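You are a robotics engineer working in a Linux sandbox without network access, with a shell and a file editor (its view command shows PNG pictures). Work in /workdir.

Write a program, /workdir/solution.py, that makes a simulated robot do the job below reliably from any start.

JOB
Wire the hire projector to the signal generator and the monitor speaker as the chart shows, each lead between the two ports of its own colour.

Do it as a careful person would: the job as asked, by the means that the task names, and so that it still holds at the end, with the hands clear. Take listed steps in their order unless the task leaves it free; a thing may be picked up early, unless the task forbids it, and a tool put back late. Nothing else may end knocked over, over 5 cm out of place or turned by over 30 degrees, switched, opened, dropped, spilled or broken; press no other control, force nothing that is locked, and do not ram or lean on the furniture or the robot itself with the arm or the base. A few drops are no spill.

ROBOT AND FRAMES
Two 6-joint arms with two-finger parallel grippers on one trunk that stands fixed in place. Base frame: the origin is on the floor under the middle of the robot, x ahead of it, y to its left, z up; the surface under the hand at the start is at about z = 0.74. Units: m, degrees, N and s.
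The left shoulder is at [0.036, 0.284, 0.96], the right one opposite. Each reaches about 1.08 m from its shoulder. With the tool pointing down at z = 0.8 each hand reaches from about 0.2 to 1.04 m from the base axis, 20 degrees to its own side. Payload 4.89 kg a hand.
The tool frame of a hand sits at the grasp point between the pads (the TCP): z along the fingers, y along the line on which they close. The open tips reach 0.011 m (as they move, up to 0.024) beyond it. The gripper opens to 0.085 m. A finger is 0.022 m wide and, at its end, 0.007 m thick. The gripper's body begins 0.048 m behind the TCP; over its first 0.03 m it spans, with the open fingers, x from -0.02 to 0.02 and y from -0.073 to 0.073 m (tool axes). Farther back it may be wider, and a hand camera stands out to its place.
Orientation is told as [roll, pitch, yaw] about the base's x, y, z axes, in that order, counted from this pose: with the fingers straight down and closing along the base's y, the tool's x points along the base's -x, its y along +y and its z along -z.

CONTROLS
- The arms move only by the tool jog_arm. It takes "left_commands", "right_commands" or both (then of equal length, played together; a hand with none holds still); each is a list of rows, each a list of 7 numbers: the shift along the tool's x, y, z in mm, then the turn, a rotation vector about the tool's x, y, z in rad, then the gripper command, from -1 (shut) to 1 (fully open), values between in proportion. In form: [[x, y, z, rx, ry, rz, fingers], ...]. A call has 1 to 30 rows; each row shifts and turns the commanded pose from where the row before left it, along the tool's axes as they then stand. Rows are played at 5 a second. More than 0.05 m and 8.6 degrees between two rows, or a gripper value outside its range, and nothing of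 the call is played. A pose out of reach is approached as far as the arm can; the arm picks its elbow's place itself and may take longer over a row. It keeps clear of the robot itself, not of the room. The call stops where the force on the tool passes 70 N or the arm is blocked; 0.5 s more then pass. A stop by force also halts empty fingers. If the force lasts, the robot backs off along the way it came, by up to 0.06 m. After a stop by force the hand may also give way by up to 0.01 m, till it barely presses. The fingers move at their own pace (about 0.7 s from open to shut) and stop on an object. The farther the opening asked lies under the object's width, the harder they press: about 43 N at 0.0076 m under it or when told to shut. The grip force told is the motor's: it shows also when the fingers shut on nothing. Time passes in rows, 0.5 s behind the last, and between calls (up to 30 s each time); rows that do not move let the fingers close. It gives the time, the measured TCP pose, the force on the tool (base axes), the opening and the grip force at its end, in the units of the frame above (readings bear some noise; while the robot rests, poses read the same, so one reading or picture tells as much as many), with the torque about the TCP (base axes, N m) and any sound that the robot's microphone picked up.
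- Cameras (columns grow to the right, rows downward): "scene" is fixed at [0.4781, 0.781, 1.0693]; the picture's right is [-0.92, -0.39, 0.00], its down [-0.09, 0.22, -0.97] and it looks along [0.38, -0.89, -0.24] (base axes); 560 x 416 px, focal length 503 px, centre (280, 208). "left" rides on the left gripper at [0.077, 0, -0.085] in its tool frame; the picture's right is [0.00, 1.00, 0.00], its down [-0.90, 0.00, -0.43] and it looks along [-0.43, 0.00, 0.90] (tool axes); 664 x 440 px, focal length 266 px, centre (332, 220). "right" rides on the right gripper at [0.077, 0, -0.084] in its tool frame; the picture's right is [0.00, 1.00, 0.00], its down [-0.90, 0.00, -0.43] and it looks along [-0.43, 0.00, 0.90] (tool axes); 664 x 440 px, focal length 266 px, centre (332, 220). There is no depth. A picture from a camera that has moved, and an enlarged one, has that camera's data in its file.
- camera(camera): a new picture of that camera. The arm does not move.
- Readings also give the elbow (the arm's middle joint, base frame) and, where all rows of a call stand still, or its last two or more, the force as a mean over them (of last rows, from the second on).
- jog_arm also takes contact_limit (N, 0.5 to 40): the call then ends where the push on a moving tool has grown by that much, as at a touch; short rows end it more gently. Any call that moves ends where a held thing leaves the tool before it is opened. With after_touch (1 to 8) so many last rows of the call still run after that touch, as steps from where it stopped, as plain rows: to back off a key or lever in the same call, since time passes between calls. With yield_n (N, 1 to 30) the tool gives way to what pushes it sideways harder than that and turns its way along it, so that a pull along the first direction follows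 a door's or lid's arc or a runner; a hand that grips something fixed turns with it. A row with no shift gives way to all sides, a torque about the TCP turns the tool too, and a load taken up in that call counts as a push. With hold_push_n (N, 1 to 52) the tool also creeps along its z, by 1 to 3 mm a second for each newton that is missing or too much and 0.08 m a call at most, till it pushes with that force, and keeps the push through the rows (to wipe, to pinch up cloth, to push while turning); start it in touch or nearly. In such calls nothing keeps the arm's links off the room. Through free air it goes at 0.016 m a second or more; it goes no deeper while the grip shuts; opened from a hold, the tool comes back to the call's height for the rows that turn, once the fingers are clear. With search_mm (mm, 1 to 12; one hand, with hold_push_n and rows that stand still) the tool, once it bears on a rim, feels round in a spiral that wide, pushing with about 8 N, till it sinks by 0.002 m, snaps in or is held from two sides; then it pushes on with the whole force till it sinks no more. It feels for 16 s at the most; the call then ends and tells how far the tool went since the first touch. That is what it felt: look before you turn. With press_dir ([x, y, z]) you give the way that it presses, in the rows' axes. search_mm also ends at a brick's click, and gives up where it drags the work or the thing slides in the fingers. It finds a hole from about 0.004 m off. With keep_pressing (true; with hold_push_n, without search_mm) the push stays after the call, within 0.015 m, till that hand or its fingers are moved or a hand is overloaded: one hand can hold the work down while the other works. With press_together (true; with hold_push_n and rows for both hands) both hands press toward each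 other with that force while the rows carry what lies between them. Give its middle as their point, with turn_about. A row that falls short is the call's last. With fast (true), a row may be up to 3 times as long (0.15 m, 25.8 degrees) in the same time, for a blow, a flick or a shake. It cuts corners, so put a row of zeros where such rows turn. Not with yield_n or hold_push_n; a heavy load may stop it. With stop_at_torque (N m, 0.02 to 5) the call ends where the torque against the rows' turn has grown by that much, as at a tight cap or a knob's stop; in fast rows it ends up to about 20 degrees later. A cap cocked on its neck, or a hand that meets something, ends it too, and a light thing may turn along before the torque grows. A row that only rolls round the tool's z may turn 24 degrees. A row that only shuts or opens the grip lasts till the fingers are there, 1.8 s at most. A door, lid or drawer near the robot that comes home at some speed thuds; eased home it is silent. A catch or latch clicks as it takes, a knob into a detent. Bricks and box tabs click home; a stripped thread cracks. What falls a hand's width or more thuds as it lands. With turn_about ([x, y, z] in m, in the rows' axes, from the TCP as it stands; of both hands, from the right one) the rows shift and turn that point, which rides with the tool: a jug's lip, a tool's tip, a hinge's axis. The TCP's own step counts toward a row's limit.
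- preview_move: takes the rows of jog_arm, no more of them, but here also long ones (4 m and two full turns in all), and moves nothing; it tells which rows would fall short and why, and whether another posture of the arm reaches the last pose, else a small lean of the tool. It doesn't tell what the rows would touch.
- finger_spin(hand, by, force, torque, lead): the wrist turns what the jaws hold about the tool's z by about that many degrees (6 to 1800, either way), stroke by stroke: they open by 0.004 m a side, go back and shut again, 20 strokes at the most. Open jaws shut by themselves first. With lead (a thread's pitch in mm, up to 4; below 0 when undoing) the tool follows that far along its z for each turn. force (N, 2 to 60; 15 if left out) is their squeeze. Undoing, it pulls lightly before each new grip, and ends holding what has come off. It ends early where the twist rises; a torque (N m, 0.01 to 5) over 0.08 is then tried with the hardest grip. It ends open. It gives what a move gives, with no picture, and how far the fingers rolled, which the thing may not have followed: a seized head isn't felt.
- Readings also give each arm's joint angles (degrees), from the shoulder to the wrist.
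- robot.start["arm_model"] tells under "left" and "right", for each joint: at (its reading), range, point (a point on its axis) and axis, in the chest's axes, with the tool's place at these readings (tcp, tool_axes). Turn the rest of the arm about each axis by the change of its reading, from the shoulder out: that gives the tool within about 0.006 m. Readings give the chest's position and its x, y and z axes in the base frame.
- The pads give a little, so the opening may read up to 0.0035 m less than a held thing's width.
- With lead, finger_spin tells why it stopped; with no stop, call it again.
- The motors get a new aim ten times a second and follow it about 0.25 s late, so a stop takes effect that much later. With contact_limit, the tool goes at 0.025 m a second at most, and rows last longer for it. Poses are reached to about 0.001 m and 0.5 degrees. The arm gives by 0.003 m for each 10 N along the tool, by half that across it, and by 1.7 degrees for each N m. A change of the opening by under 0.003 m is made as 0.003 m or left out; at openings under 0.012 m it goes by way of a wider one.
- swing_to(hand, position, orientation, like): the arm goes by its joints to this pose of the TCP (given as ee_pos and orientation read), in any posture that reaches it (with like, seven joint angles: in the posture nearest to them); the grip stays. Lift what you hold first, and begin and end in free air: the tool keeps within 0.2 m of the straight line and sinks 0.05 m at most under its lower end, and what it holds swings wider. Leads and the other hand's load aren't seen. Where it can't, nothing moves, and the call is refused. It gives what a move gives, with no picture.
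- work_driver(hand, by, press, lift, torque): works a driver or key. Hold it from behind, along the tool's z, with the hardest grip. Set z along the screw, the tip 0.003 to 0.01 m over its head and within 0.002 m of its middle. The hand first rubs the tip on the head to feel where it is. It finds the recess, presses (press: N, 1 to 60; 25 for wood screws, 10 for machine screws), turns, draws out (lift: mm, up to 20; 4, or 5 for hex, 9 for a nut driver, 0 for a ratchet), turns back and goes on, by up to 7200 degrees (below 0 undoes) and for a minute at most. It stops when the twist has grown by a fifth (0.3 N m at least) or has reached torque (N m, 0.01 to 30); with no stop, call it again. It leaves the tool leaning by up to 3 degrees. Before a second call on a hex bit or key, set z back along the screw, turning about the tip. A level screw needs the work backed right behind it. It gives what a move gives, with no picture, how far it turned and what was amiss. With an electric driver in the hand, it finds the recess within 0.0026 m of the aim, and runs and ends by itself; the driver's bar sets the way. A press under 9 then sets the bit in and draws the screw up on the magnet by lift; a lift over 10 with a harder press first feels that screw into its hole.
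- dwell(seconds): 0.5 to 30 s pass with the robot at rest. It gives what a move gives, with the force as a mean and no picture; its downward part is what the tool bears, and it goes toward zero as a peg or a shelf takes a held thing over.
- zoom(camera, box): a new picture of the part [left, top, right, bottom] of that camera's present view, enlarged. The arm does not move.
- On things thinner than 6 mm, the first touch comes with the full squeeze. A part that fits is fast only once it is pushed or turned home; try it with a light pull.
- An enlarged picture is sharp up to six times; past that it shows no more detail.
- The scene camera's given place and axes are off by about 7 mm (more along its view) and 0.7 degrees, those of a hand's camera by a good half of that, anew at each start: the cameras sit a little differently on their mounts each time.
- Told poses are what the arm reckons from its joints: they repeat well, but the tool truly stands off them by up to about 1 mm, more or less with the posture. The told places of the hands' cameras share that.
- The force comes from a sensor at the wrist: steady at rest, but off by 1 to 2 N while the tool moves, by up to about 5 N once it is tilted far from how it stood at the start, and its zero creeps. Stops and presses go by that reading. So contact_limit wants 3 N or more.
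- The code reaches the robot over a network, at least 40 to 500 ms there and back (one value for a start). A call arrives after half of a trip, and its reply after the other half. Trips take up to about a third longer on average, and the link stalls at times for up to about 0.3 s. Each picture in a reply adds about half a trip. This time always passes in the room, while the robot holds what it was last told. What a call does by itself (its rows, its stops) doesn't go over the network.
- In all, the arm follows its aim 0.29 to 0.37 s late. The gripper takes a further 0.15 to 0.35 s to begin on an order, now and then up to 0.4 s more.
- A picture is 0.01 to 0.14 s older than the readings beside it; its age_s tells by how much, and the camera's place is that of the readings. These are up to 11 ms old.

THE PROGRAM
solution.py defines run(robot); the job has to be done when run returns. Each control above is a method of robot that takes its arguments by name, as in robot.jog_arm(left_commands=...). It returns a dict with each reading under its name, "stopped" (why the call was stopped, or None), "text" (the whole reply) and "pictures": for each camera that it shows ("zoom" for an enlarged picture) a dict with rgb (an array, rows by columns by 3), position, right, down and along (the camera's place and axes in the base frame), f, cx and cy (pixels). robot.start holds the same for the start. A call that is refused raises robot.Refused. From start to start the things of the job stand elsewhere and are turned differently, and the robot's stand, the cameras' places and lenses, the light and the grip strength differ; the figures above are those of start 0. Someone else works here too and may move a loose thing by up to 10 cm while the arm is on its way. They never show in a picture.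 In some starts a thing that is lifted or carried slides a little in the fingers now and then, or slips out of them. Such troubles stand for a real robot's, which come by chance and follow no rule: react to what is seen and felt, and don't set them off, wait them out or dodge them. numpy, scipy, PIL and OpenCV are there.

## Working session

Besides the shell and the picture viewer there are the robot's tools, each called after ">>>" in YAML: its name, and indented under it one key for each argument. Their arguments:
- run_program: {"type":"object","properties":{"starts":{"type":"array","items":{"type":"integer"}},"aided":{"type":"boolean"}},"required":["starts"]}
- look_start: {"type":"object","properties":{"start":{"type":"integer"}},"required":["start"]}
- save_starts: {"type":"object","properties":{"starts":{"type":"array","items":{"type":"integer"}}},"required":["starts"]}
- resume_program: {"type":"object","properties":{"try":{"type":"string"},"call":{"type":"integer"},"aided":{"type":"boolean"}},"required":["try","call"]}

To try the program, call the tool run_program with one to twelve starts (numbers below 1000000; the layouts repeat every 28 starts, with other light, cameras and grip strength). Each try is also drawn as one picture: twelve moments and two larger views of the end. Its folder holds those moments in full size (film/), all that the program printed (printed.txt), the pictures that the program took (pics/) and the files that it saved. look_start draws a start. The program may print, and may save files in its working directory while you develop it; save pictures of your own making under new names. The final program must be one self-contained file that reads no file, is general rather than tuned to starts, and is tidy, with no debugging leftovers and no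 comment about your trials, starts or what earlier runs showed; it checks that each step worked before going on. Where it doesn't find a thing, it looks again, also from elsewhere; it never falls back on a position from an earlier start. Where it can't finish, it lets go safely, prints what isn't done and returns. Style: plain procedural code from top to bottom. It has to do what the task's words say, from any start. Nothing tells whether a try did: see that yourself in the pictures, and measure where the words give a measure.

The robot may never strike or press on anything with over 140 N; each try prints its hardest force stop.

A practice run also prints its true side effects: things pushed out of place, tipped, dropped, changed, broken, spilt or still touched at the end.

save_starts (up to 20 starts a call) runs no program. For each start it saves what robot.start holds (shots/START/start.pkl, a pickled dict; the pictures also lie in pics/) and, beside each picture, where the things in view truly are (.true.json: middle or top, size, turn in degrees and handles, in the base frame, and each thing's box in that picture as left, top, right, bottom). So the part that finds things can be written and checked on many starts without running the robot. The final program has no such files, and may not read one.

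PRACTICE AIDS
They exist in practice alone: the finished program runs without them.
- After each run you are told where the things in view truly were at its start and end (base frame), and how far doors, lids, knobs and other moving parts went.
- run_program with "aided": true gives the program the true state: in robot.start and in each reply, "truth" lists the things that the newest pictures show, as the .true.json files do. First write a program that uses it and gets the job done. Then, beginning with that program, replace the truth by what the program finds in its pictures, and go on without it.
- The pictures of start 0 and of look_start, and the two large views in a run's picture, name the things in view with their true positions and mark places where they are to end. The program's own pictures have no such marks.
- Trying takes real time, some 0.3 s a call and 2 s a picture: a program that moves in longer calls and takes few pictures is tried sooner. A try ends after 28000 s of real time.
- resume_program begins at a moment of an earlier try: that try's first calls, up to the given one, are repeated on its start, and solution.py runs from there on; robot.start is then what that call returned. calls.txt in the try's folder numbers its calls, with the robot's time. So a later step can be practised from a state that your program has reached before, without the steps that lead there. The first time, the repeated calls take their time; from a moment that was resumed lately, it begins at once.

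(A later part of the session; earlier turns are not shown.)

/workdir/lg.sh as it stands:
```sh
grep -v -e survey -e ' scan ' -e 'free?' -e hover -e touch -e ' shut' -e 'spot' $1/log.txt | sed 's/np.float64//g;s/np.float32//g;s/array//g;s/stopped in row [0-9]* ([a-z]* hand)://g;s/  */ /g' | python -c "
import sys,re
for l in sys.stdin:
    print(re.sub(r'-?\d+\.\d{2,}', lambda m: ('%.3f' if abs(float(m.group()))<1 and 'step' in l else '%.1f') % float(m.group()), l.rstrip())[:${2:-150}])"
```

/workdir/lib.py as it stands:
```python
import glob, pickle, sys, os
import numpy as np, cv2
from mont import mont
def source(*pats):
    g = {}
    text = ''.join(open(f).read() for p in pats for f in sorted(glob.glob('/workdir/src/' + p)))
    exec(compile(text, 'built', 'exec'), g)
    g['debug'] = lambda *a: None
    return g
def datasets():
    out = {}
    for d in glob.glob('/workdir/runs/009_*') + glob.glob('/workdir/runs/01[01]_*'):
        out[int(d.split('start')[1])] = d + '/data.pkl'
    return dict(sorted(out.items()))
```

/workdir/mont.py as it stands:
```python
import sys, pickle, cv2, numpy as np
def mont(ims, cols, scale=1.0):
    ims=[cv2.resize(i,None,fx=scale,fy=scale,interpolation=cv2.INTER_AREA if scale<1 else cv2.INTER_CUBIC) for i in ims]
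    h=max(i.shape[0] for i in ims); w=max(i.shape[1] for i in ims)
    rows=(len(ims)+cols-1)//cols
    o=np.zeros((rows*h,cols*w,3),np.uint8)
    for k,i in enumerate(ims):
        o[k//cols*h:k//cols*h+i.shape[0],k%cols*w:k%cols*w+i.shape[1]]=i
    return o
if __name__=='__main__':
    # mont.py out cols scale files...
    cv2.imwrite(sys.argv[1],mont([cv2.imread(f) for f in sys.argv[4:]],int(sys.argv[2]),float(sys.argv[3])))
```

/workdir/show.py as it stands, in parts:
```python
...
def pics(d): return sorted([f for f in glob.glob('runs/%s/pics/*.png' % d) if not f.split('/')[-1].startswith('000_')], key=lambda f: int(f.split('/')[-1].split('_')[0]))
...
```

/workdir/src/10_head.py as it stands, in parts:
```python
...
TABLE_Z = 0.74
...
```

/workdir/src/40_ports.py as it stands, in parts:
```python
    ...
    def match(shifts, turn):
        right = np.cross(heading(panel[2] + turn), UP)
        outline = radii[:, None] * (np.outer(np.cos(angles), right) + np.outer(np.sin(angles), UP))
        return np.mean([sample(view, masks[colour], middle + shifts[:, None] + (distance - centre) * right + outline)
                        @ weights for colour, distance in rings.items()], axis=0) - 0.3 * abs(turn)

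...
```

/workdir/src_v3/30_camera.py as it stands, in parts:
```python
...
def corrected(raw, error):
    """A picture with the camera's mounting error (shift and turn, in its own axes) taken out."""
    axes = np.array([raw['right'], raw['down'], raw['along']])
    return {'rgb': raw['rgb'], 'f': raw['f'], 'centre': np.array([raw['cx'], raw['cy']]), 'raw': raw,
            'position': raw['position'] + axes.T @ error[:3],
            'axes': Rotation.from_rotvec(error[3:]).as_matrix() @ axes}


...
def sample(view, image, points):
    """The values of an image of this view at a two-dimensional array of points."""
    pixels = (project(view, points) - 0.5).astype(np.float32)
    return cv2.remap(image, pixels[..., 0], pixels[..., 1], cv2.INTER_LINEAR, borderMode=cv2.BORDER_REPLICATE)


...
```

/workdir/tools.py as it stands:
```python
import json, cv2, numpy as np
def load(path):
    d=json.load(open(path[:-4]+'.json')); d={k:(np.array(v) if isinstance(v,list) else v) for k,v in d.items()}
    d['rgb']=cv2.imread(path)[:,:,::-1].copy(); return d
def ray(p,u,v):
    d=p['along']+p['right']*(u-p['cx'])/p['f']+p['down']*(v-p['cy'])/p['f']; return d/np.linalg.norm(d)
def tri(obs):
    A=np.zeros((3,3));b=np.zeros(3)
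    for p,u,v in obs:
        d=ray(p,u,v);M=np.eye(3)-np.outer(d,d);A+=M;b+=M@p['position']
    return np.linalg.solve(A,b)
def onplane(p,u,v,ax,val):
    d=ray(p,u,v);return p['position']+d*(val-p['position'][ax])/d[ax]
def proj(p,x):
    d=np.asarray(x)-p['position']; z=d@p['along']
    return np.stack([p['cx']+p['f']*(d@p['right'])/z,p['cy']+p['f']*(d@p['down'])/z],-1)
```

```bash
cd /workdir; cat src/70_handle.py src/80_main.py
```

```text
# ---------------------------------------------------------------- handling a lead

def check_held(hold):
    gap = reading(hold['hand'], 'finger_gap')
    if not hold['width'] - 0.0032 < gap < hold['width'] + 0.0032:
        raise Trouble('the fingers stand %.1f mm apart on the %s lead' % (1000 * gap, hold['colour']))


def take(robot, hold):
    """Grip a lead at the chosen place, with the fingertips just above the table."""
    hand, colour = hold['hand'], hold['colour']
    position, axes = grip_pose(hold['place'], hold['tilt'])
    position[2] += hold['raised']
    state[hand]['opening'] = hold['width'] + 0.011
    come_over(robot, hand, position + 0.07 * UP, axes)
    if hold['width'] > CABLE_WIDTH:
        table = table_map(hand, look(robot, hand, np.r_[hold['plug'][:2], TABLE_Z], 2))
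        shifts = product((-0.004, 0, 0.004), (-0.004, 0, 0.004), [0])
        score, plug = fit_plug(table, colour, [hold['plug'] + shift for shift in shifts])
        debug('   hover', float(score), seen_from(hold['plug'], plug) * 1000, float(np.degrees(plug[2] - hold['plug'][2])))
        if score < 0.4 or np.linalg.norm((plug - hold['plug']) / [0.008, 0.008, 0.3]) > 1:
            raise Trouble('the %s plug is no longer where it was seen' % colour)
        position[:2] += (plug - hold['plug'])[:2]
    move(robot, hand, position + 0.014 * UP, axes)
    move(robot, hand, position - (0.004 - hold['raised']) * UP, axes, step=0.002, contact_limit=3)
    debug('   touch', (pose(hand)[0] - position) * 1000)
    if pose(hand)[0][2] > position[2] + 0.0028:
        raise Trouble('the fingers came down on something beside the %s lead' % colour)
    move(robot, hand, pose(hand)[0] + 0.0008 * UP)
    set_opening(robot, hand, 0)
    hold['height'] = pose(hand)[0][2]
    debug('   shut', float(reading(hand, 'finger_gap')) * 1000, float(reading(hand, 'gripper_force')), float(hold['height'] * 1000))
    check_held(hold)


def carry(robot, hold, path, limit):
    """Take a held lead along a path, slowly, and stop if it catches or the hand meets something."""
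    stopped = travel(robot, hold['hand'], path, step=0.025, contact_limit=limit)
    if stopped:
        raise Trouble('carrying the %s lead ended early: %s' % (hold['colour'], stopped))
    check_held(hold)


def let_go(robot, hand):
    """Open the fingers a little and draw them away along their length."""
    set_opening(robot, hand, min(float(reading(hand, 'finger_gap')) + 0.008, OPEN))
    position, axes = pose(hand)
    move(robot, hand, position - 0.06 * axes[:, 2])


def way_out(hand, height):
    """The start of a path that lifts a held lead to a height and takes it back from the cases."""
    position, axes = pose(hand)
    clear = state['panels']['projector'][0] - 0.065 - 0.035 * abs(axes[0, 1])
    return [(position + 0.02 * UP, axes), (np.r_[min(position[0], clear), position[1], height], axes)]


def lay_down(robot, hold, spot):
    """Draw a held lead out from under others, carry it to a spot and lay it there."""
    hand = hold['hand']
    position, axes = pose(hand)
    by_cable = hold['width'] == CABLE_WIDTH
    draw = (-1 if hold['backward'] else 1) * (by_cable and hold['behind'] < STIFF_LENGTH)
    if draw:
        position = position - draw * 0.05 * heading(hold['place'][2]) + 0.003 * UP
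        carry(robot, hold, [(position, axes)], 5)
    place = laying_place(hold, spot)
    goal, goal_axes = grip_pose(place, hold['tilt'])
    goal[2] = hold['height'] + 0.001 - hold['raised'] / 2
    lift = 0.07 if is_enclosed(position) else 0.035
    path = [(goal + draw * 0.03 * heading(place[2]) + lift * UP, goal_axes), (goal + 0.008 * UP, goal_axes)]
    carry(robot, hold, way_out(hand, goal[2] + lift) + path, 5 if by_cable else 7)
    move(robot, hand, goal, step=0.002, contact_limit=3)
    let_go(robot, hand)


def give_up(robot, hand):
    """Lay down whatever the hand still holds, clear of the panels, and lift the hand."""
    position, axes = pose(hand)
    if state[hand]['opening'] == 0 and reading(hand, 'finger_gap') > 0.001 and position[2] > TABLE_Z + 0.035:
        front = state['panels']['projector'][0]
        back = np.array([min(position[0], front - 0.06), position[1], position[2]])
        clear = np.array([front - 0.21, position[1], TABLE_Z + 0.095])
        travel(robot, hand, [(back, axes), (np.r_[back[:2], clear[2]], axes), (clear, axes)], step=0.02, contact_limit=8)
        move(robot, hand, np.r_[pose(hand)[0][:2], TABLE_Z + 0.027], step=0.004, contact_limit=3)
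    if position[2] < TABLE_Z + 0.11:
        let_go(robot, hand)


# ---------------------------------------------------------------- plugging in

def seat_pose(device, colour, grip_height=TABLE_Z + 0.0265):
    """The tool's pose with the held plug home in its port."""
    middle, inward = port(device, colour)
    position = middle - inward * (PLUG_HALF_LENGTH + grip_back(TILT[device]))
    position[2] = grip_height + PORT_HEIGHT - PLUG_RADIUS + 0.0001
    return position, tool_axes(state['panels'][device][2], TILT[device])


def bring_to_port(robot, hold, device):
    """Carry a held plug before its port, sight the port between the fingers and line up with it."""
    hand, colour = hold['hand'], hold['colour']
    home, axes = seat_pose(device, colour, hold['height'])
    middle, inward = port(device, colour)
    before = home - 0.04 * inward
    carry(robot, hold, way_out(hand, home[2] + 0.028) + [(before + 0.028 * UP, axes), (before, axes)], 8)
    for aside in (0.003, -0.003, 0):
        view = look(robot, hand, middle, 3)
        hole = find_hole(view, middle, inward, colour, 0.013)
        if hole is not None:
            break
        carry(robot, hold, [(before + aside * np.cross(UP, inward), axes)], 8)
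    else:
        raise Trouble('the %s port of the %s does not show where it was' % (colour, device))
    shift = on_plane(view, project(view, hole), middle, UP) - middle
    debug('   hole', shift * 1000, 'aim', state[hand]['aim'] * 1000)
    state['panels'][device][:2] += shift[:2]
    home += shift + state[hand]['aim'] * np.cross(UP, inward)
    return home, axes


def is_caught(robot, hand, inward):
    """Whether the held plug's pin sits in a hole, so that it can't go sideways."""
    position = pose(hand)[0]
    caught = move(robot, hand, position + 0.005 * np.cross(UP, inward), step=0.001, contact_limit=4)
    debug('   probe', bool(caught), (pose(hand)[0] - position) * 1000)
    move(robot, hand, position)
    return bool(caught)


def feel_for_hole(robot, hold, inward, idle, width):
    """Feel round on the panel with the pin; then take the load off and stand the tool as it was."""
    hand = hold['hand']
    position, axes = pose(hand)
    tip = (inward * (hold['behind'] + PLUG_HALF_LENGTH + PIN_LENGTH[hold['colour']]) - PIN_DROP * UP) @ axes
    play(robot, hand, [np.zeros(6)] * 2, hold_push_n=8, search_mm=width, press_dir=list(map(float, inward @ axes)))
    debug('   search', (pose(hand)[0] + pose(hand)[1] @ tip - position - axes @ tip) * 1000, reading(hand, 'force') - idle, reading(hand, 'orientation'), state['sounds'])
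    nudge(robot, hand, GIVE * (reading(hand, 'force') - idle))
    position, now_axes = pose(hand)
    move(robot, hand, position + (now_axes - axes) @ tip, axes)


def push_home(robot, hand, inward, idle, limit):
    """Push in short steps, giving way to the sides and rocking a plug that sticks, until it has snapped home.

    Fingers that ride up have lost their hold on the plug, so that ends the push too.
    """
    across = np.cross(UP, inward)
    rocking = [0.0015 * step for side in (across, UP) for step in (side, 0 * side, -2 * side, 0 * side, side)]
    trace = []
    origin = pose(hand)[0]
    for _ in range(16):
        load = reading(hand, 'force') - idle
        push, snapped = -load @ inward, 'snap' in state['sounds']
        trace.append('%.1f^%.1f:%.0f,%.0f,%.0f%s' % ((pose(hand)[0] - origin) @ inward * 1000, (pose(hand)[0] - origin)[2] * 1000, push, load[1], load[2], '*' * snapped))
        if push > limit or pose(hand)[0][2] > origin[2] + 0.00005 * limit:
            break
        step = 0.002 * inward + 0.7 * GIVE * (load + push * inward)
        if nudge(robot, hand, step, *(rocking if push > GRIP_PUSH + 3 and not snapped else [])) or snapped:
            break
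    debug('   push', ' '.join(trace), reading(hand, 'force') - idle)
    nudge(robot, hand, 0.9 * GIVE * (reading(hand, 'force') - idle))
    return 'snap' in state['sounds']


def insert(robot, hold, home, axes, inward):
    """Get a held plug's pin into the hole and push it as far as the grip allows; give the force without a load."""
    hand, colour = hold['hand'], hold['colour']
    for _ in range(2):
        move(robot, hand, home - (PIN_LENGTH[colour] + 0.006) * inward, axes)
    idle = reading(hand, 'force')
    move(robot, hand, home + 0.005 * inward, step=0.002, contact_limit=4)
    debug('   met', (pose(hand)[0] - home) * 1000, reading(hand, 'force') - idle)
    for width in (0, 5, 9, 9):
        if width:
            feel_for_hole(robot, hold, inward, idle, width)
            check_held(hold)
        if is_caught(robot, hand, inward):
            if push_home(robot, hand, inward, idle, GRIP_PUSH):
                return idle
            nudge(robot, hand, -0.002 * inward)
            if is_caught(robot, hand, inward):
                return idle
    raise Trouble('the %s plug does not find its hole' % colour)


def push_from_behind(robot, hold, home, axes, inward, idle):
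    """Push a plug that sits in its port by its shoulders, which takes more force than the grip can give."""
    hand = hold['hand']
    set_opening(robot, hand, hold['width'] + 0.008)
    for _ in range(2):
        move(robot, hand, home - 0.0015 * UP - 0.044 * inward, axes)
        debug('      at', (pose(hand)[0] - home) * 1000)
    set_opening(robot, hand, 0.006 + 0.18 * hold['width'])
    debug('      at', (pose(hand)[0] - home) * 1000)
    met = move(robot, hand, pose(hand)[0] + 0.034 * inward, step=0.002, contact_limit=5)
    debug('   behind', (pose(hand)[0] - home) * 1000, float(reading(hand, 'finger_gap')) * 1000)
    if not met:
        raise Trouble('the %s plug was not felt in its port' % hold['colour'])
    push_home(robot, hand, inward, idle, SHOULDER_PUSH)
    nudge(robot, hand, -0.004 * inward)


def is_fast(robot, hold, home, axes, inward):
    """From behind a plug in its port, grip it again and try it with a pull, which draws it out if it isn't home."""
    hand = hold['hand']
    grip = home + ((pose(hand)[0] - home) @ inward + 0.026) * inward
    set_opening(robot, hand, hold['width'] + 0.008)
    move(robot, hand, grip, axes, step=0.004, contact_limit=8)
    set_opening(robot, hand, 0)
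    check_held(hold)
    fast = move(robot, hand, grip - 0.014 * inward, step=0.002, contact_limit=10)
    debug('   pull', bool(fast), (grip - home) * 1000, (pose(hand)[0] - home) * 1000, reading(hand, 'force'))
    if fast:
        move(robot, hand, grip)
    return bool(fast)


def plug_in(robot, hold, device):
    """Bring a held plug to its port and push it until it snaps home."""
    hand, colour = hold['hand'], hold['colour']
    home, axes = bring_to_port(robot, hold, device)
    inward = port(device, colour)[1]
    across = np.cross(UP, inward)
    state['sounds'].discard('snap')
    for _ in range(3):
        idle = insert(robot, hold, home, axes, inward)
        debug('   home', colour, device, hand, state['sounds'], (pose(hand)[0] - home) * 1000, reading(hand, 'orientation'))
        aside = (pose(hand)[0] - home) @ across
        state[hand]['aim'] += 0.6 * np.clip(aside, -0.0015, 0.0015)
        home = home + aside * across
        if 'snap' not in state['sounds']:
            push_from_behind(robot, hold, home, axes, inward, idle)
        if 'snap' in state['sounds'] or is_fast(robot, hold, home, axes, inward):
            state['seated'].add((device, colour))
            let_go(robot, hand)
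            return
    raise Trouble('the %s plug does not snap into the %s' % (colour, device))


# ---------------------------------------------------------------- the job

def look_for_plugs(robot, hand, spot):
    """Map the table around a spot and bring the lists of loose plugs up to date with it."""
    table = look_down(robot, hand, spot)
    for colour in filter(open_ends, LEADS):
        found = find_plugs(table, colour)
        unseen = [(score, plug) for score, plug in state['loose'][colour]
                  if patch(table, table['seen'], plug, span(-0.04, 0.03), span(-0.015, 0.015)).min() < 0.5
                  and all(np.linalg.norm(seen_from(other, plug)) > 0.03 for _, other in found)]
        state['loose'][colour] = sorted(found + unseen, key=lambda pair: -pair[0])
    return table


def scan(robot, colours):
    """Look over the table, and then farther around, until the loose plugs of some leads have all been seen."""
    corner = port('generator', 'green')[0][:2]
    usual = [(-0.08, -0.72), (-0.08, -0.48), (-0.08, -0.24), (-0.08, 0.0)]
    wider = [(-0.17, 0.12), (-0.17, -0.12), (-0.17, -0.36), (-0.17, -0.6), (-0.17, -0.84), (-0.05, -0.9), (0.06, -0.78),
             (-0.05, -0.6), (-0.05, -0.36), (-0.05, -0.12), (-0.05, 0.18), (0.06, 0.16)]
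    for number, offset in enumerate(usual + wider):
        least = 0.6 if number < len(usual) else 0.5
        if all(sum(score > least for score, _ in state['loose'][colour]) >= len(open_ends(colour)) for colour in colours):
            break
        look_for_plugs(robot, nearer_hand(corner + offset), corner + offset)
    state['sought'].update(colours)
    debug('scan', number, colours, {c: [np.r_[s, p].round(2).tolist() for s, p in state['loose'][c]] for c in colours})


def inspect(robot):
    """Find each device again, look down on it and keep as seated only the plugs that stand in their ports."""
    for device, ports in PANELS.items():
        front = follow_panel(robot, device)
        colours = [colour for colour in ports if (device, colour) in state['seated']]
        if not colours:
            continue
        spot = np.mean([port(device, colour)[0] for colour in ports], axis=0) - [0.04, 0, 0]
        state['seated'] -= {(device, colour) for colour in colours}
        table = look_down(robot, nearer_hand(spot), spot)
        for colour in colours:
            middle, inward = port(device, colour)
            body = on_plane(table['view'], project(table['view'], middle - 0.02 * inward), UP * (TABLE_Z + PLUG_RADIUS), UP)
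            place = np.r_[body[:2], state['panels'][device][2]]
            shows = patch(table, table['layers'][colour], place, span(-0.005, 0.005), span(-0.004, 0.004)).mean()
            debug('inspect', device, colour, float(shows), (patch(table, table['layers'][colour], place, span(-0.03, 0.03)[::2], span(-0.006, 0.006)).mean(1) * 9.9).astype(int))
            if shows > 0.7 or (shows > 0.15 and find_hole(front, middle, inward, colour, 0.012) is None):
                state['seated'].add((device, colour))
    state['sounds'].clear()


def loose_plugs(colour):
    return [plug for _, plug in state['loose'][colour][:len(open_ends(colour))]]


def lies_under(colour, plug):
    return max(depth_under(colour, ahead(plug, distance)) for distance in (-0.015, 0.025)) > 0


def plan(colour, making_way_for):
    """The moves open to a lead, the best first: which plug, with which hands, and into its port or else to a spot."""
    ends, plugs = open_ends(colour), loose_plugs(colour)
    if len(plugs) < len(ends):
        return []
    if len(ends) == 2:
        forward = heading(0) + heading(plugs[0][2]) + heading(plugs[1][2])
        plugs.sort(key=lambda plug: -plug[:2] @ np.cross(UP, forward)[:2])
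        partners = [ahead(plug, -0.025) for plug in plugs[::-1]]
    else:
        middle, inward = port(next(device for device in LEADS[colour] if device not in ends), colour)
        partners = [middle - 0.04 * inward]
    steps = []
    for plug, device, partner in zip(plugs, ends, partners):
        middle, inward = port(device, colour)
        side = 1 if device == LEADS[colour][0] else -1
        hands = [hand for hand in sorted(SIDE, key=lambda h: -SIDE[h] * (plug[1] + middle[1]))
                 if spare_reach(hand, *seat_pose(device, colour)) > 0.015
                 and spare_reach(hand, *grip_pose(plug, TILT[device])) > 0.012]
        if len(ends) == 2:
            spread = side * (middle[1] - partner[1]) > (0.1 if partner[0] > middle[0] - 0.2 else -0.015)
            trails_partner = np.linalg.norm((middle - 0.04 * inward - partner)[:2]) > EASY_SPAN
            turned_away = side * np.sin(plug[2]) < -0.8
            direct = hands and spread and (turned_away or not trails_partner)
        else:
            direct = hands and not making_way_for
        apart = side * ((plug if direct or making_way_for else middle)[1] - partner[1])
        wish = np.array([middle[0] - 0.205, partner[1] + side * np.clip(apart, 0.07 if len(ends) == 2 else 0.11, 0.21)])
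        if plug[0] > middle[0]:
            wish[1] = plug[1] + np.copysign(0.02, plug[1] - middle[1])
        if not making_way_for or lies_under(making_way_for, plug):
            steps.append({'plug': plug, 'device': device, 'direct': direct, 'wish': wish, 'partner': partner,
                          'hands': hands if direct else sorted(SIDE, key=lambda h: -SIDE[h] * (plug[1] + wish[1])),
                          'rank': (not direct, state['laid'].get(colour) == device, side * (plug[1] - middle[1]))})
    return sorted(steps, key=lambda step: step['rank'])


def find_step(robot, colour, making_way_for, choice):
    """Look at the plug that is to be moved next; give the move and the way to hold the plug, or None."""
    table = looked = None
    for looks in range(5):
        if len(loose_plugs(colour)) < len(open_ends(colour)) and colour not in state['sought']:
            scan(robot, [colour])
            looked = None
        steps = plan(colour, making_way_for)
        if choice >= len(steps) or looks == 4:
            return None
        step = steps[choice]
        if looked is not None and np.linalg.norm(looked - step['plug'][:2]) < 0.04:
            break
        looked = step['plug'][:2]
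        table = look_for_plugs(robot, step['hands'][0], looked)
    wanted = colour, step['plug'], step['hands'], TILT[step['device']]
    hold = find_hold(table, *wanted) or find_hold(look_down(robot, step['hands'][0], looked - [0.15, 0], 1.4), *wanted)
    debug('step', colour, making_way_for, choice, (step['plug'], step['device'], bool(step['direct'])), hold and (hold['hand'], hold['width'], hold['behind'], hold['backward'], hold['raised']))
    return hold and (step, hold)


def advance(robot, colour, making_way_for=None):
    """Make one move with a lead, on its own way or out of another's; tell whether there was one to make."""
    found = find_step(robot, colour, making_way_for, 0) or find_step(robot, colour, making_way_for, 1)
    if not found:
        return False
    step, hold = found
    state['moves'][colour] += 1
    state['misses'][colour] += 1
    state['sought'].clear()
    state['loose'][colour] = [pair for pair in state['loose'][colour] if pair[1] is not step['plug']]
    firm = hold['width'] > CABLE_WIDTH and not hold['backward'] and not hold['raised']
    if step['direct'] and firm:
        take(robot, hold)
        plug_in(robot, hold, step['device'])
    else:
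        table = look_down(robot, hold['hand'], step['wish'] + [0.02, 0], 1.6)
        spot = free_spot(table, hold, step['wish'], step['partner'])
        take(robot, hold)
        lay_down(robot, hold, spot)
        state['laid'][colour] = step['device'] if firm else None
        state['loose'][colour].insert(0, (0.6, spot))
        look_for_plugs(robot, hold['hand'], spot[:2] + [0.04, 0])
    state['misses'][colour] = 0
    if 'pop' in state['sounds']:
        raise Trouble('a plug was heard to pop out')
    return True


def waiting():
    return [colour for colour in LEADS if open_ends(colour) and state['moves'][colour] < 12]


def make_move(robot):
    """Move on with the first lead that allows it, after getting other plugs out from under its bow."""
    for colour in waiting():
        later = waiting()[waiting().index(colour) + 1:]
        if any(advance(robot, other, colour) for other in later) or advance(robot, colour):
            return True
    return False


def wire_up(robot):
    """Work through the leads; look over everything again whenever that ends, well or not."""
    idle_rounds = 0
    while waiting() and idle_rounds < 2:
        moves = sum(state['moves'].values())
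        try:
            state['loose'] = {colour: [] for colour in LEADS}
            scan(robot, waiting())
            while make_move(robot):
                pass
        except Trouble as trouble:
            debug('TROUBLE', trouble)
            print('Looking again, because', trouble)
            for hand in SIDE:
                give_up(robot, hand)
        inspect(robot)
        idle_rounds = 0 if sum(state['moves'].values()) > moves else idle_rounds + 1


def run(robot):
    prepare(robot)
    try:
        for hand, other in (('left', 'right'), ('right', 'left')):
            park(robot, other)
            survey(robot, hand)
        wire_up(robot)
    except (Trouble, robot.Refused) as trouble:
        print('Stopping, because', trouble)
        for hand in SIDE:
            give_up(robot, hand)
    for hand in SIDE:
        park(robot, hand)
    missing = ['%s lead to the %s' % (colour, device) for colour in LEADS for device in LEADS[colour]
               if (device, colour) not in state['seated']]
    print('Not done: ' + ', '.join(missing) if missing else 'All six leads are plugged in at both ends.')
```

```bash
cd /workdir; cat src/dbg.py src/dbg_end.py t_hue.py t_one.py show.py st.sh ed.py
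```

```text
np.set_printoptions(precision=4, suppress=True, linewidth=200, legacy='1.25')
LOG = []
PICS = [0]


def debug(*words):
    text = ' '.join('%.4g' % w if isinstance(w, float) else str(w) for w in words)
    LOG.append('[%.0f p%d] %s' % (state['reply']['time_s'], PICS[0], text))
    open('log.txt', 'a').write(LOG[-1] + '\n')


def say(tag, hand):
    r = state['reply']
    extra = [l[:110] for l in r['text'].split('\n') if not l.startswith(('left', 'right', 'chest', 'time_s'))]
    debug(tag, r[hand + '_ee_pos'], r[hand + '_orientation'], 'F', r[hand + '_force'], 'gap', r[hand + '_finger_gap'], extra or '')




class Watched:
    def __init__(self, robot):
        self.robot, self.start, self.Refused = robot, robot.start, robot.Refused
    def __getattr__(self, name):
        def call(**kw):
            reply = getattr(self.robot, name)(**kw)
            if name in ('zoom', 'camera'):
                PICS[0] += 1
            if reply.get('stopped') and 'as was asked' not in reply['stopped'] and 'it sank' not in reply['stopped']:
                debug('STOP', reply['stopped'][:140])
            if 'heard' in reply.get('text', '') and (name != 'jog_arm' or 'snap' not in reply['text']):
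                debug('HEARD', name, re.findall('heard.*', reply['text']))
            if 'short by' in reply.get('text', ''):
                debug('REACH', re.findall('.*short by.*', reply['text']))
            if reply.get('time_s', 0) > 2200:
                raise SystemExit('too long')
            return reply
        return call


_run = run
def run(robot):
    _run(Watched(robot))
from lib2 import *
import show, glob
from numpy import array
seen = set(); rows = []
for d in sorted(glob.glob('runs/0[012]*_*'), reverse=True):
    name = d.split('/')[1]; st = name.split('start')[1]
    try: L = open(d + '/log.txt').read().split('\n')
    except OSError: continue
    S = [re.match(r'\[\d+ p(\d+)\] survey (\w+) \d+ \S+ \[(.*?)\] (\S+) (\{.*\})', l) for l in L]; S = [m for m in S if m]
    if st in seen or not S: continue
    seen.add(st); fs = show.pics(name)
    for m in S + ([None] if st == '59' else []):
        if m: hand, n, err = m[2], int(m[1]) - 8, np.array(m[3].split(), float) / 1000; state.update(panels=eval(m[5]), port_z=float(m[4]))
        else: hand, n, err = 'right', 8, np.array([0, 0, 0, 0, 0, 0]); state['panels']['projector'] += [-0.008, -0.002, 0]
        v = corrected(tools.load(fs[n]), err)
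        x, y = np.meshgrid(np.linspace(0.72, 0.82, 20), v['position'][1] + np.linspace(-0.15, 0.15, 40))
        table = np.median(sample(v, v['rgb'], np.stack([x, y, 0 * x + TABLE_Z], -1)).reshape(-1, 3), 0)
        cols = []
        for c in ('green', 'blue', 'red', 'yellow', 'orange', 'white'):
            p = port('projector', c)[0] + 0.0052 * np.array([[UP, -UP, [0, 1, 0], [0, -1, 0]]])
            cols.append(np.median(sample(v, v['rgb'], p)[0], 0))
        rows.append((st, hand, table, np.array(cols, np.float32)))
T = np.array([r[2] for r in rows]); ratio = T / T[:, 1:2]; ref = np.median(ratio, 0)
print(len(rows), 'table ratio', ref, ratio.min(0), ratio.max(0))
for bal in (0, 1):
    H = np.array([cv2.cvtColor((r[3] * (ref / q if bal else 1) / 255).astype(np.float32)[None], cv2.COLOR_RGB2HSV)[0] for r, q in zip(rows, ratio)])
    for k, c in enumerate(('green', 'blue', 'red', 'yellow', 'orange', 'white')):
        h = (H[:, k, 0] + 60) % 360 - 60
        print(bal, c, 'hue', np.percentile(h, [0, 3, 50, 97, 100]).round(), 'sat', np.percentile(H[:, k, 1], [0, 3, 50, 97, 100]).round(2))
from lib2 import *
import show
def offline(path, hand='left', panels=None, gap=0.023):
    raw = tools.load(path); v = corrected(raw, np.zeros(6))
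    M = np.array([[0, 1, 0], [-0.90, 0, -0.43], [-0.43, 0, 0.90]]); M /= np.linalg.norm(M, axis=1)[:, None]
    R = v['axes'].T @ M; p = v['position'] - R @ np.array([0.077, 0, -0.085])
    e = Rotation.from_matrix(R @ np.diag([-1., 1, -1])).as_euler('xyz', degrees=True)
    state.clear(); state.update(seated=set(), panels=panels or {}, port_z=0.782, reply={hand + '_ee_pos': p, hand + '_orientation': e, hand + '_finger_gap': gap})
    return v, table_map(hand, v)
def path_of(spec):
    if ':' not in spec: return spec
    d, n = spec.split(':'); return show.pics(d)[int(n) - 1]
if __name__ == '__main__':
    ims = []
    for f in sys.argv[1:]:
        v, T = offline(path_of(f))
        for c in LEADS: print(c, [(p.round(3), round(s, 2)) for s, p in find_plugs(T, c)])
        im = draw(T); k = 440 / max(im.shape[0], im.shape[1] * 440 / 664); im = cv2.resize(im, None, fx=k, fy=k)
        ims.append(cv2.copyMakeBorder(im, 0, max(440 - im.shape[0], 0), 0, max(664 - im.shape[1], 0), 0)[:440, :664])
    cv2.imwrite('v/a.png', mont(ims, 2, 1))
import sys, glob, cv2
from mont import mont
# show.py cols scale run:k,k,a-b  (k-th picture that the program took)
def pics(d): return sorted([f for f in glob.glob('runs/%s/pics/*.png' % d) if not f.split('/')[-1].startswith('000_')], key=lambda f: int(f.split('/')[-1].split('_')[0]))
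if __name__ == '__main__':
    ims = []
    for a in sys.argv[3:]:
        d, ns = a.split(':'); fs = pics(d)
        for part in ns.split(','):
            lo, hi = (part.split('-') * 2)[:2]
            for n in range(int(lo), min(int(hi), len(fs)) + 1):
                im = cv2.resize(cv2.imread(fs[n - 1]), (664, 440))[::-1, ::-1].copy(); cv2.putText(im, '%s p%d' % (d.split('start')[1], n), (5, 30), 0, 1, (0, 255, 255), 2); ims.append(im)
    cv2.imwrite('v/a.png', mont(ims, int(sys.argv[1]), float(sys.argv[2])))
sh lg.sh runs/$1 200 | grep -v -e inspect -e ' probe' -e ' met ' -e ' hole ' | grep -v 'push.*\*' | grep -v "home.*snap" | grep -v 'follow.* 1.0 ' | sed 's/(//g;s/)//g;s/None//;s/False/F/g;s/True/T/g' | cut -c1-${2:-130}
def sub(f, a, b):
    s = open('src/' + f).read(); assert s.count(a) == 1, (f, a, s.count(a)); open('src/' + f, 'w').write(s.replace(a, b))
def func(f, name, text):
    """replace the top-level function called name"""
    s = open('src/' + f).read(); a = s.index('def %s(' % name)
    import re
    m = re.search(r'\n\n\n+(?=\S)|\n(?=# -----)', s[a:]); b = a + m.start() if m else len(s.rstrip('\n'))
    open('src/' + f, 'w').write(s[:a] + text.strip('\n') + s[b:])
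```

```bash
cd /workdir; cat lib2.py; cat > t_wb.py <<'EOF'
from lib2 import *
import show, glob
seen=set(); out=[]
for d in sorted(glob.glob('runs/0[012]*_*'), reverse=True):
    name = d.split('/')[1]; st = name.split('start')[1]
    try: L = open(d + '/log.txt').read().split('\n')
    except OSError: continue
    S = [re.match(r'\[\d+ p(\d+)\] survey (\w+) ', l) for l in L]; S = [m for m in S if m]
    if st in seen or not S: continue
    seen.add(st); fs = show.pics(name)
    for m in S:
        hand, n = m[2], int(m[1]) - 8
        r=[]
        for f in (fs[n], d + '/pics/000_%s.png' % hand):
            try: v = corrected(tools.load(f), np.zeros(6))
            except Exception as e: print(e); break
            x, y = np.meshgrid(np.linspace(0.72, 0.82, 20), v['position'][1] + np.linspace(-0.15, 0.15, 40))
            t = np.median(sample(v, v['rgb'], np.stack([x, y, 0 * x + TABLE_Z], -1)).reshape(-1, 3), 0)
            r.append(np.r_[t[0]/t[1], t[2]/t[1], t[1], v['position']])
        else: out.append(r)
out=np.array(out); print(out.shape)
print(np.percentile(out[:,0,:3]/out[:,1,:3],[0,5,50,95,100],axis=0).round(3))
print(out[:,1,3:].min(0), out[:,1,3:].max(0)); print(np.percentile(out[:,0,2],[0,5,50,95,100]))
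EOF
python t_wb.py
```

```text
from lib import *
import tools, re, json
G = source('[1-8]0_*.py'); globals().update(G)
PAL = dict(green=(0, 200, 0), blue=(255, 60, 0), red=(0, 0, 255), black=(255, 0, 255), white=(255, 255, 255), orange=(0, 150, 255))
def draw(T):
    im = sum(T['layers'][c][..., None] * np.array(PAL[c]) for c in PAL) + (1 - T['seen'])[..., None] * 60
    return np.clip(im, 0, 255).astype(np.uint8)[::-1, ::-1].copy()
(79, 2, 6)
[[0.97  0.969 0.792]
 [0.989 0.976 0.875]
 [0.999 0.992 0.988]
 [1.01  1.013 1.16 ]
 [1.018 1.022 1.183]]
[ 0.396  -0.5214  1.1029] [0.6375 0.2767 1.2123]
[ 72.   86.9 140.  172.3 190. ]
```

```bash
cd /workdir; for s in 66 70 76 68 57; do echo "=== $s"; sh st.sh 024_start$s 170 | grep -B7 -A4 TROUBLE; done
```

```text
=== 66
[289 p46] step black  0 [0.756, 0.202, 0.562], 'generator', T 'left', 0.021, 0.008, F, 0
[330 p48] search [ 5.3 -1.8 -0.2] [-8.6 3.1 -1.5] [ 0.9 -13.4 -1.6] set
[344 p49] step blue  0 [0.823, 0.342, 0.130], 'projector', F 'left', 0.012, 0.008, F, 0
[378 p53] step blue  0 [0.815, 0.401, 0.138], 'generator', T 'left', 0.012, 0.008, F, 0
[417 p56] step blue  0 [ 0.673, 0.187, -1.3], 'projector', T 'left', 0.012, 0.008, F, 0
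[457 p59] top? 9.8
[457 p59] step green  0 [0.608, 0.133, 2.1], 'generator', T 'left', 0.012, 0, F, 0.004
[464 p61] TROUBLE the green plug is no longer where it was seen
[487 p66] follow speaker 0.9 [1.4 0.7 0. ] 0
[501 p70] top? 0
[501 p70] step green  0 [0.734, 0.144, 1.4], 'generator', T 'left', 0.004, 0.1, F, 0
[529 p73] top? 0
[529 p73] step green  0 [0.709, 0.109, 1.1], 'generator', T 'left', 0.004, 0.040, F, 0
[562 p76] step green  0 [0.669, 0.228, 1.2], 'generator', T 'left', 0.012, 0.008, F, 0
[604 p79] step red  0 [ 0.781, -0.063, 0.323], 'generator', F 'left', 0.012, 0.008, F, 0
[616 p81] STOP the held thing left the tool; the commanded pose is now the measured one
[620 p81] TROUBLE carrying the red lead ended early: the held thing left the tool; the commanded pose is now the measured one
[640 p86] follow speaker 0.9 [-0.7 -0. 0. ] 0
[652 p89] step red  0 [ 0.758, -0.024, 0.608], 'generator', F 'left', 0.012, 0.008, F, 0
[686 p93] step red  0 [ 0.799, -0.122 , 0.258], 'projector', T 'right', 0.012, 0.008, F, 0
[730 p96] step red  0 [0.666 , 0.090, 1.2], 'generator', T 'left', 0.012, 0.008, F, 0
=== 70
[79 p21] step green black 0 [ 0.831, 0.058, -0.429], 'generator', F 'left', 0.012, 0.008, F, 0
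[118 p26] step green black 0 [0.760 , 0.012, 0.168], 'projector', T 'left', 0.012, 0.008, F, 0
[161 p29] step black  0 [ 0.760, 0.131, -0.377], 'projector', T 'left', 0.021, 0.008, F, 0
[211 p32] top? 196.6
[211 p32] step black  0 [0.791, 0.194, 0.204 ], 'generator', T 'left', 0.004, 0.105, F, 0
[244 p35] top? 28.3
[244 p35] step blue black 0 [0.771, 0.140, 1.2], 'projector', T 'left', 0.012, 0, F, 0.004
[256 p37] TROUBLE the fingers came down on something beside the blue lead
[278 p41] follow speaker 0.9 [ 2.3 -0. 0. ] 0
[305 p48] top? 27.4
[305 p48] step blue black 0 [0.771, 0.140, 1.2], 'projector', T 'left', 0.012, 0, F, 0.004
[317 p50] TROUBLE the fingers came down on something beside the blue lead
[338 p54] follow speaker 0.9 [-0.7 -0. 0. ] 0
[383 p63] top? 24.7
[383 p63] step blue black 0 [0.771, 0.140, 1.2 ], 'projector', T 'left', 0.004, 0.120, F, 0
[419 p66] top? 18.5
=== 76
[180 p33] step black  0 [0.788, 0.220, 0.327], 'projector', T 'left', 0.021, 0.008, F, 0
[225 p36] step black  0 [0.771, 0.280, 0.456], 'generator', T 'left', 0.021, 0.008, F, 0
[266 p39] step blue  0 [ 0.751, 0.348, -0.072], 'projector', F 'left', 0.012, 0.008, F, 0
[300 p43] step green blue 0 [0.707, 0.223, 0.979], 'generator', F 'left', 0.012, 0.008, F, 0
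[330 p47] step blue  0 [ 0.756, 0.407, -0.000], 'generator', T 'left', 0.012, 0.008, F, 0
[369 p50] top? 0
[369 p50] step blue  0 [ 0.655, 0.232, -0.861], 'projector', T 'left', 0.004, 0.050, F, 0
[384 p51] TROUBLE the fingers stand 0.0 mm apart on the blue lead
[390 p52] follow generator 0.9 [ 0.7 -0. 0. ] 0
[396 p54] follow projector 0.9 [ 1.6 -0. 0. ] 0
[406 p56] follow speaker 0.9 [ 3. -0. 0.] 0
[437 p64] top? 2.9
=== 68
[216 p33] search [ 2.3 0.1 -5.4] [-0.1 -1. 0.6] [ -1.2 -14.7 0. ] set
[224 p33] push 0.0^0.0:5,2,1 0.0^0.1:11,1,2 0.1^0.2:16,2,3 0.3^0.4:21,3,2 0.5^0.6:28,4,3 [-28.4 4.2 3. ]
[228 p33] home black projector left set [-5.9 1.6 -4.1 ] [ 0.3 -15.1 0.3]
[231 p33] at [-42.8 0.8 -3.1 ]
[232 p33] at [-44.4 -0.6 -0.4 ]
[233 p33] at [-44.2 -0.7 -0.2 ]
[237 p33] behind [-10.5 -0.8 -0.9 ] 10.1
[237 p33] TROUBLE the black plug was not felt in its port
[249 p35] follow projector 0.9 [-0.7 2.3 0. ] 0
[254 p37] follow speaker 0.9 [ 2.3 -0. 0. ] 0
[288 p45] step blue black 0 [0.751, 0.163, 1.3], 'generator', F 'left', 0.012, 0.008, F, 0
[318 p49] step black  0 [0.780, 0.140, 0.702], 'generator', T 'left', 0.021, 0.008, F, 0
=== 57
[571 p71] step red  0 [ 0.777, -0.159 , -0.337], 'projector', T 'right', 0.012, 0.008, F, 0
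[616 p74] step red  0 [0.670, 0.069, 1.3], 'generator', T 'left', 0.012, 0.008, F, 0
[667 p77] step white  0 [ 0.818, -0.247 , -0.041], 'generator', F 'right', 0.012, 0.008, F, 0
[703 p81] step white  0 [ 0.816, -0.307, -0.000], 'projector', T 'right', 0.012, 0.008, F, 0
[748 p84] step white  0 [ 0.660 , -0.095, 1.4], 'generator', T 'left', 0.012, 0.008, F, 0
[800 p87] step orange  0 [ 0.749, -0.295, -0.363], 'projector', T 'right', 0.012, 0.008, F, 0
[809 p88] STOP the held thing left the tool; the commanded pose is now the measured one
[811 p88] TROUBLE carrying the orange lead ended early: the held thing left the tool; the commanded pose is now the measured one
[834 p93] follow speaker 0.9 [ 1.4 -0. 0. ] 0
[840 p95] step orange  0 [ 0.751, -0.297, -0.388], 'projector', T 'right', 0.012, 0.008, F, 0
[881 p98] step orange  0 [ 0.728, -0.354, -1.0], 'speaker', T 'right', 0.012, 0.011, F, 0
[935 p103] follow projector 0.9 [ 0.7 -0.7 0. ] 0
```

```bash
cd /workdir; python show.py 3 0.8 024_start66:58-61 024_start70:35,37 024_start76:49-51
```

```text
(no output)
```

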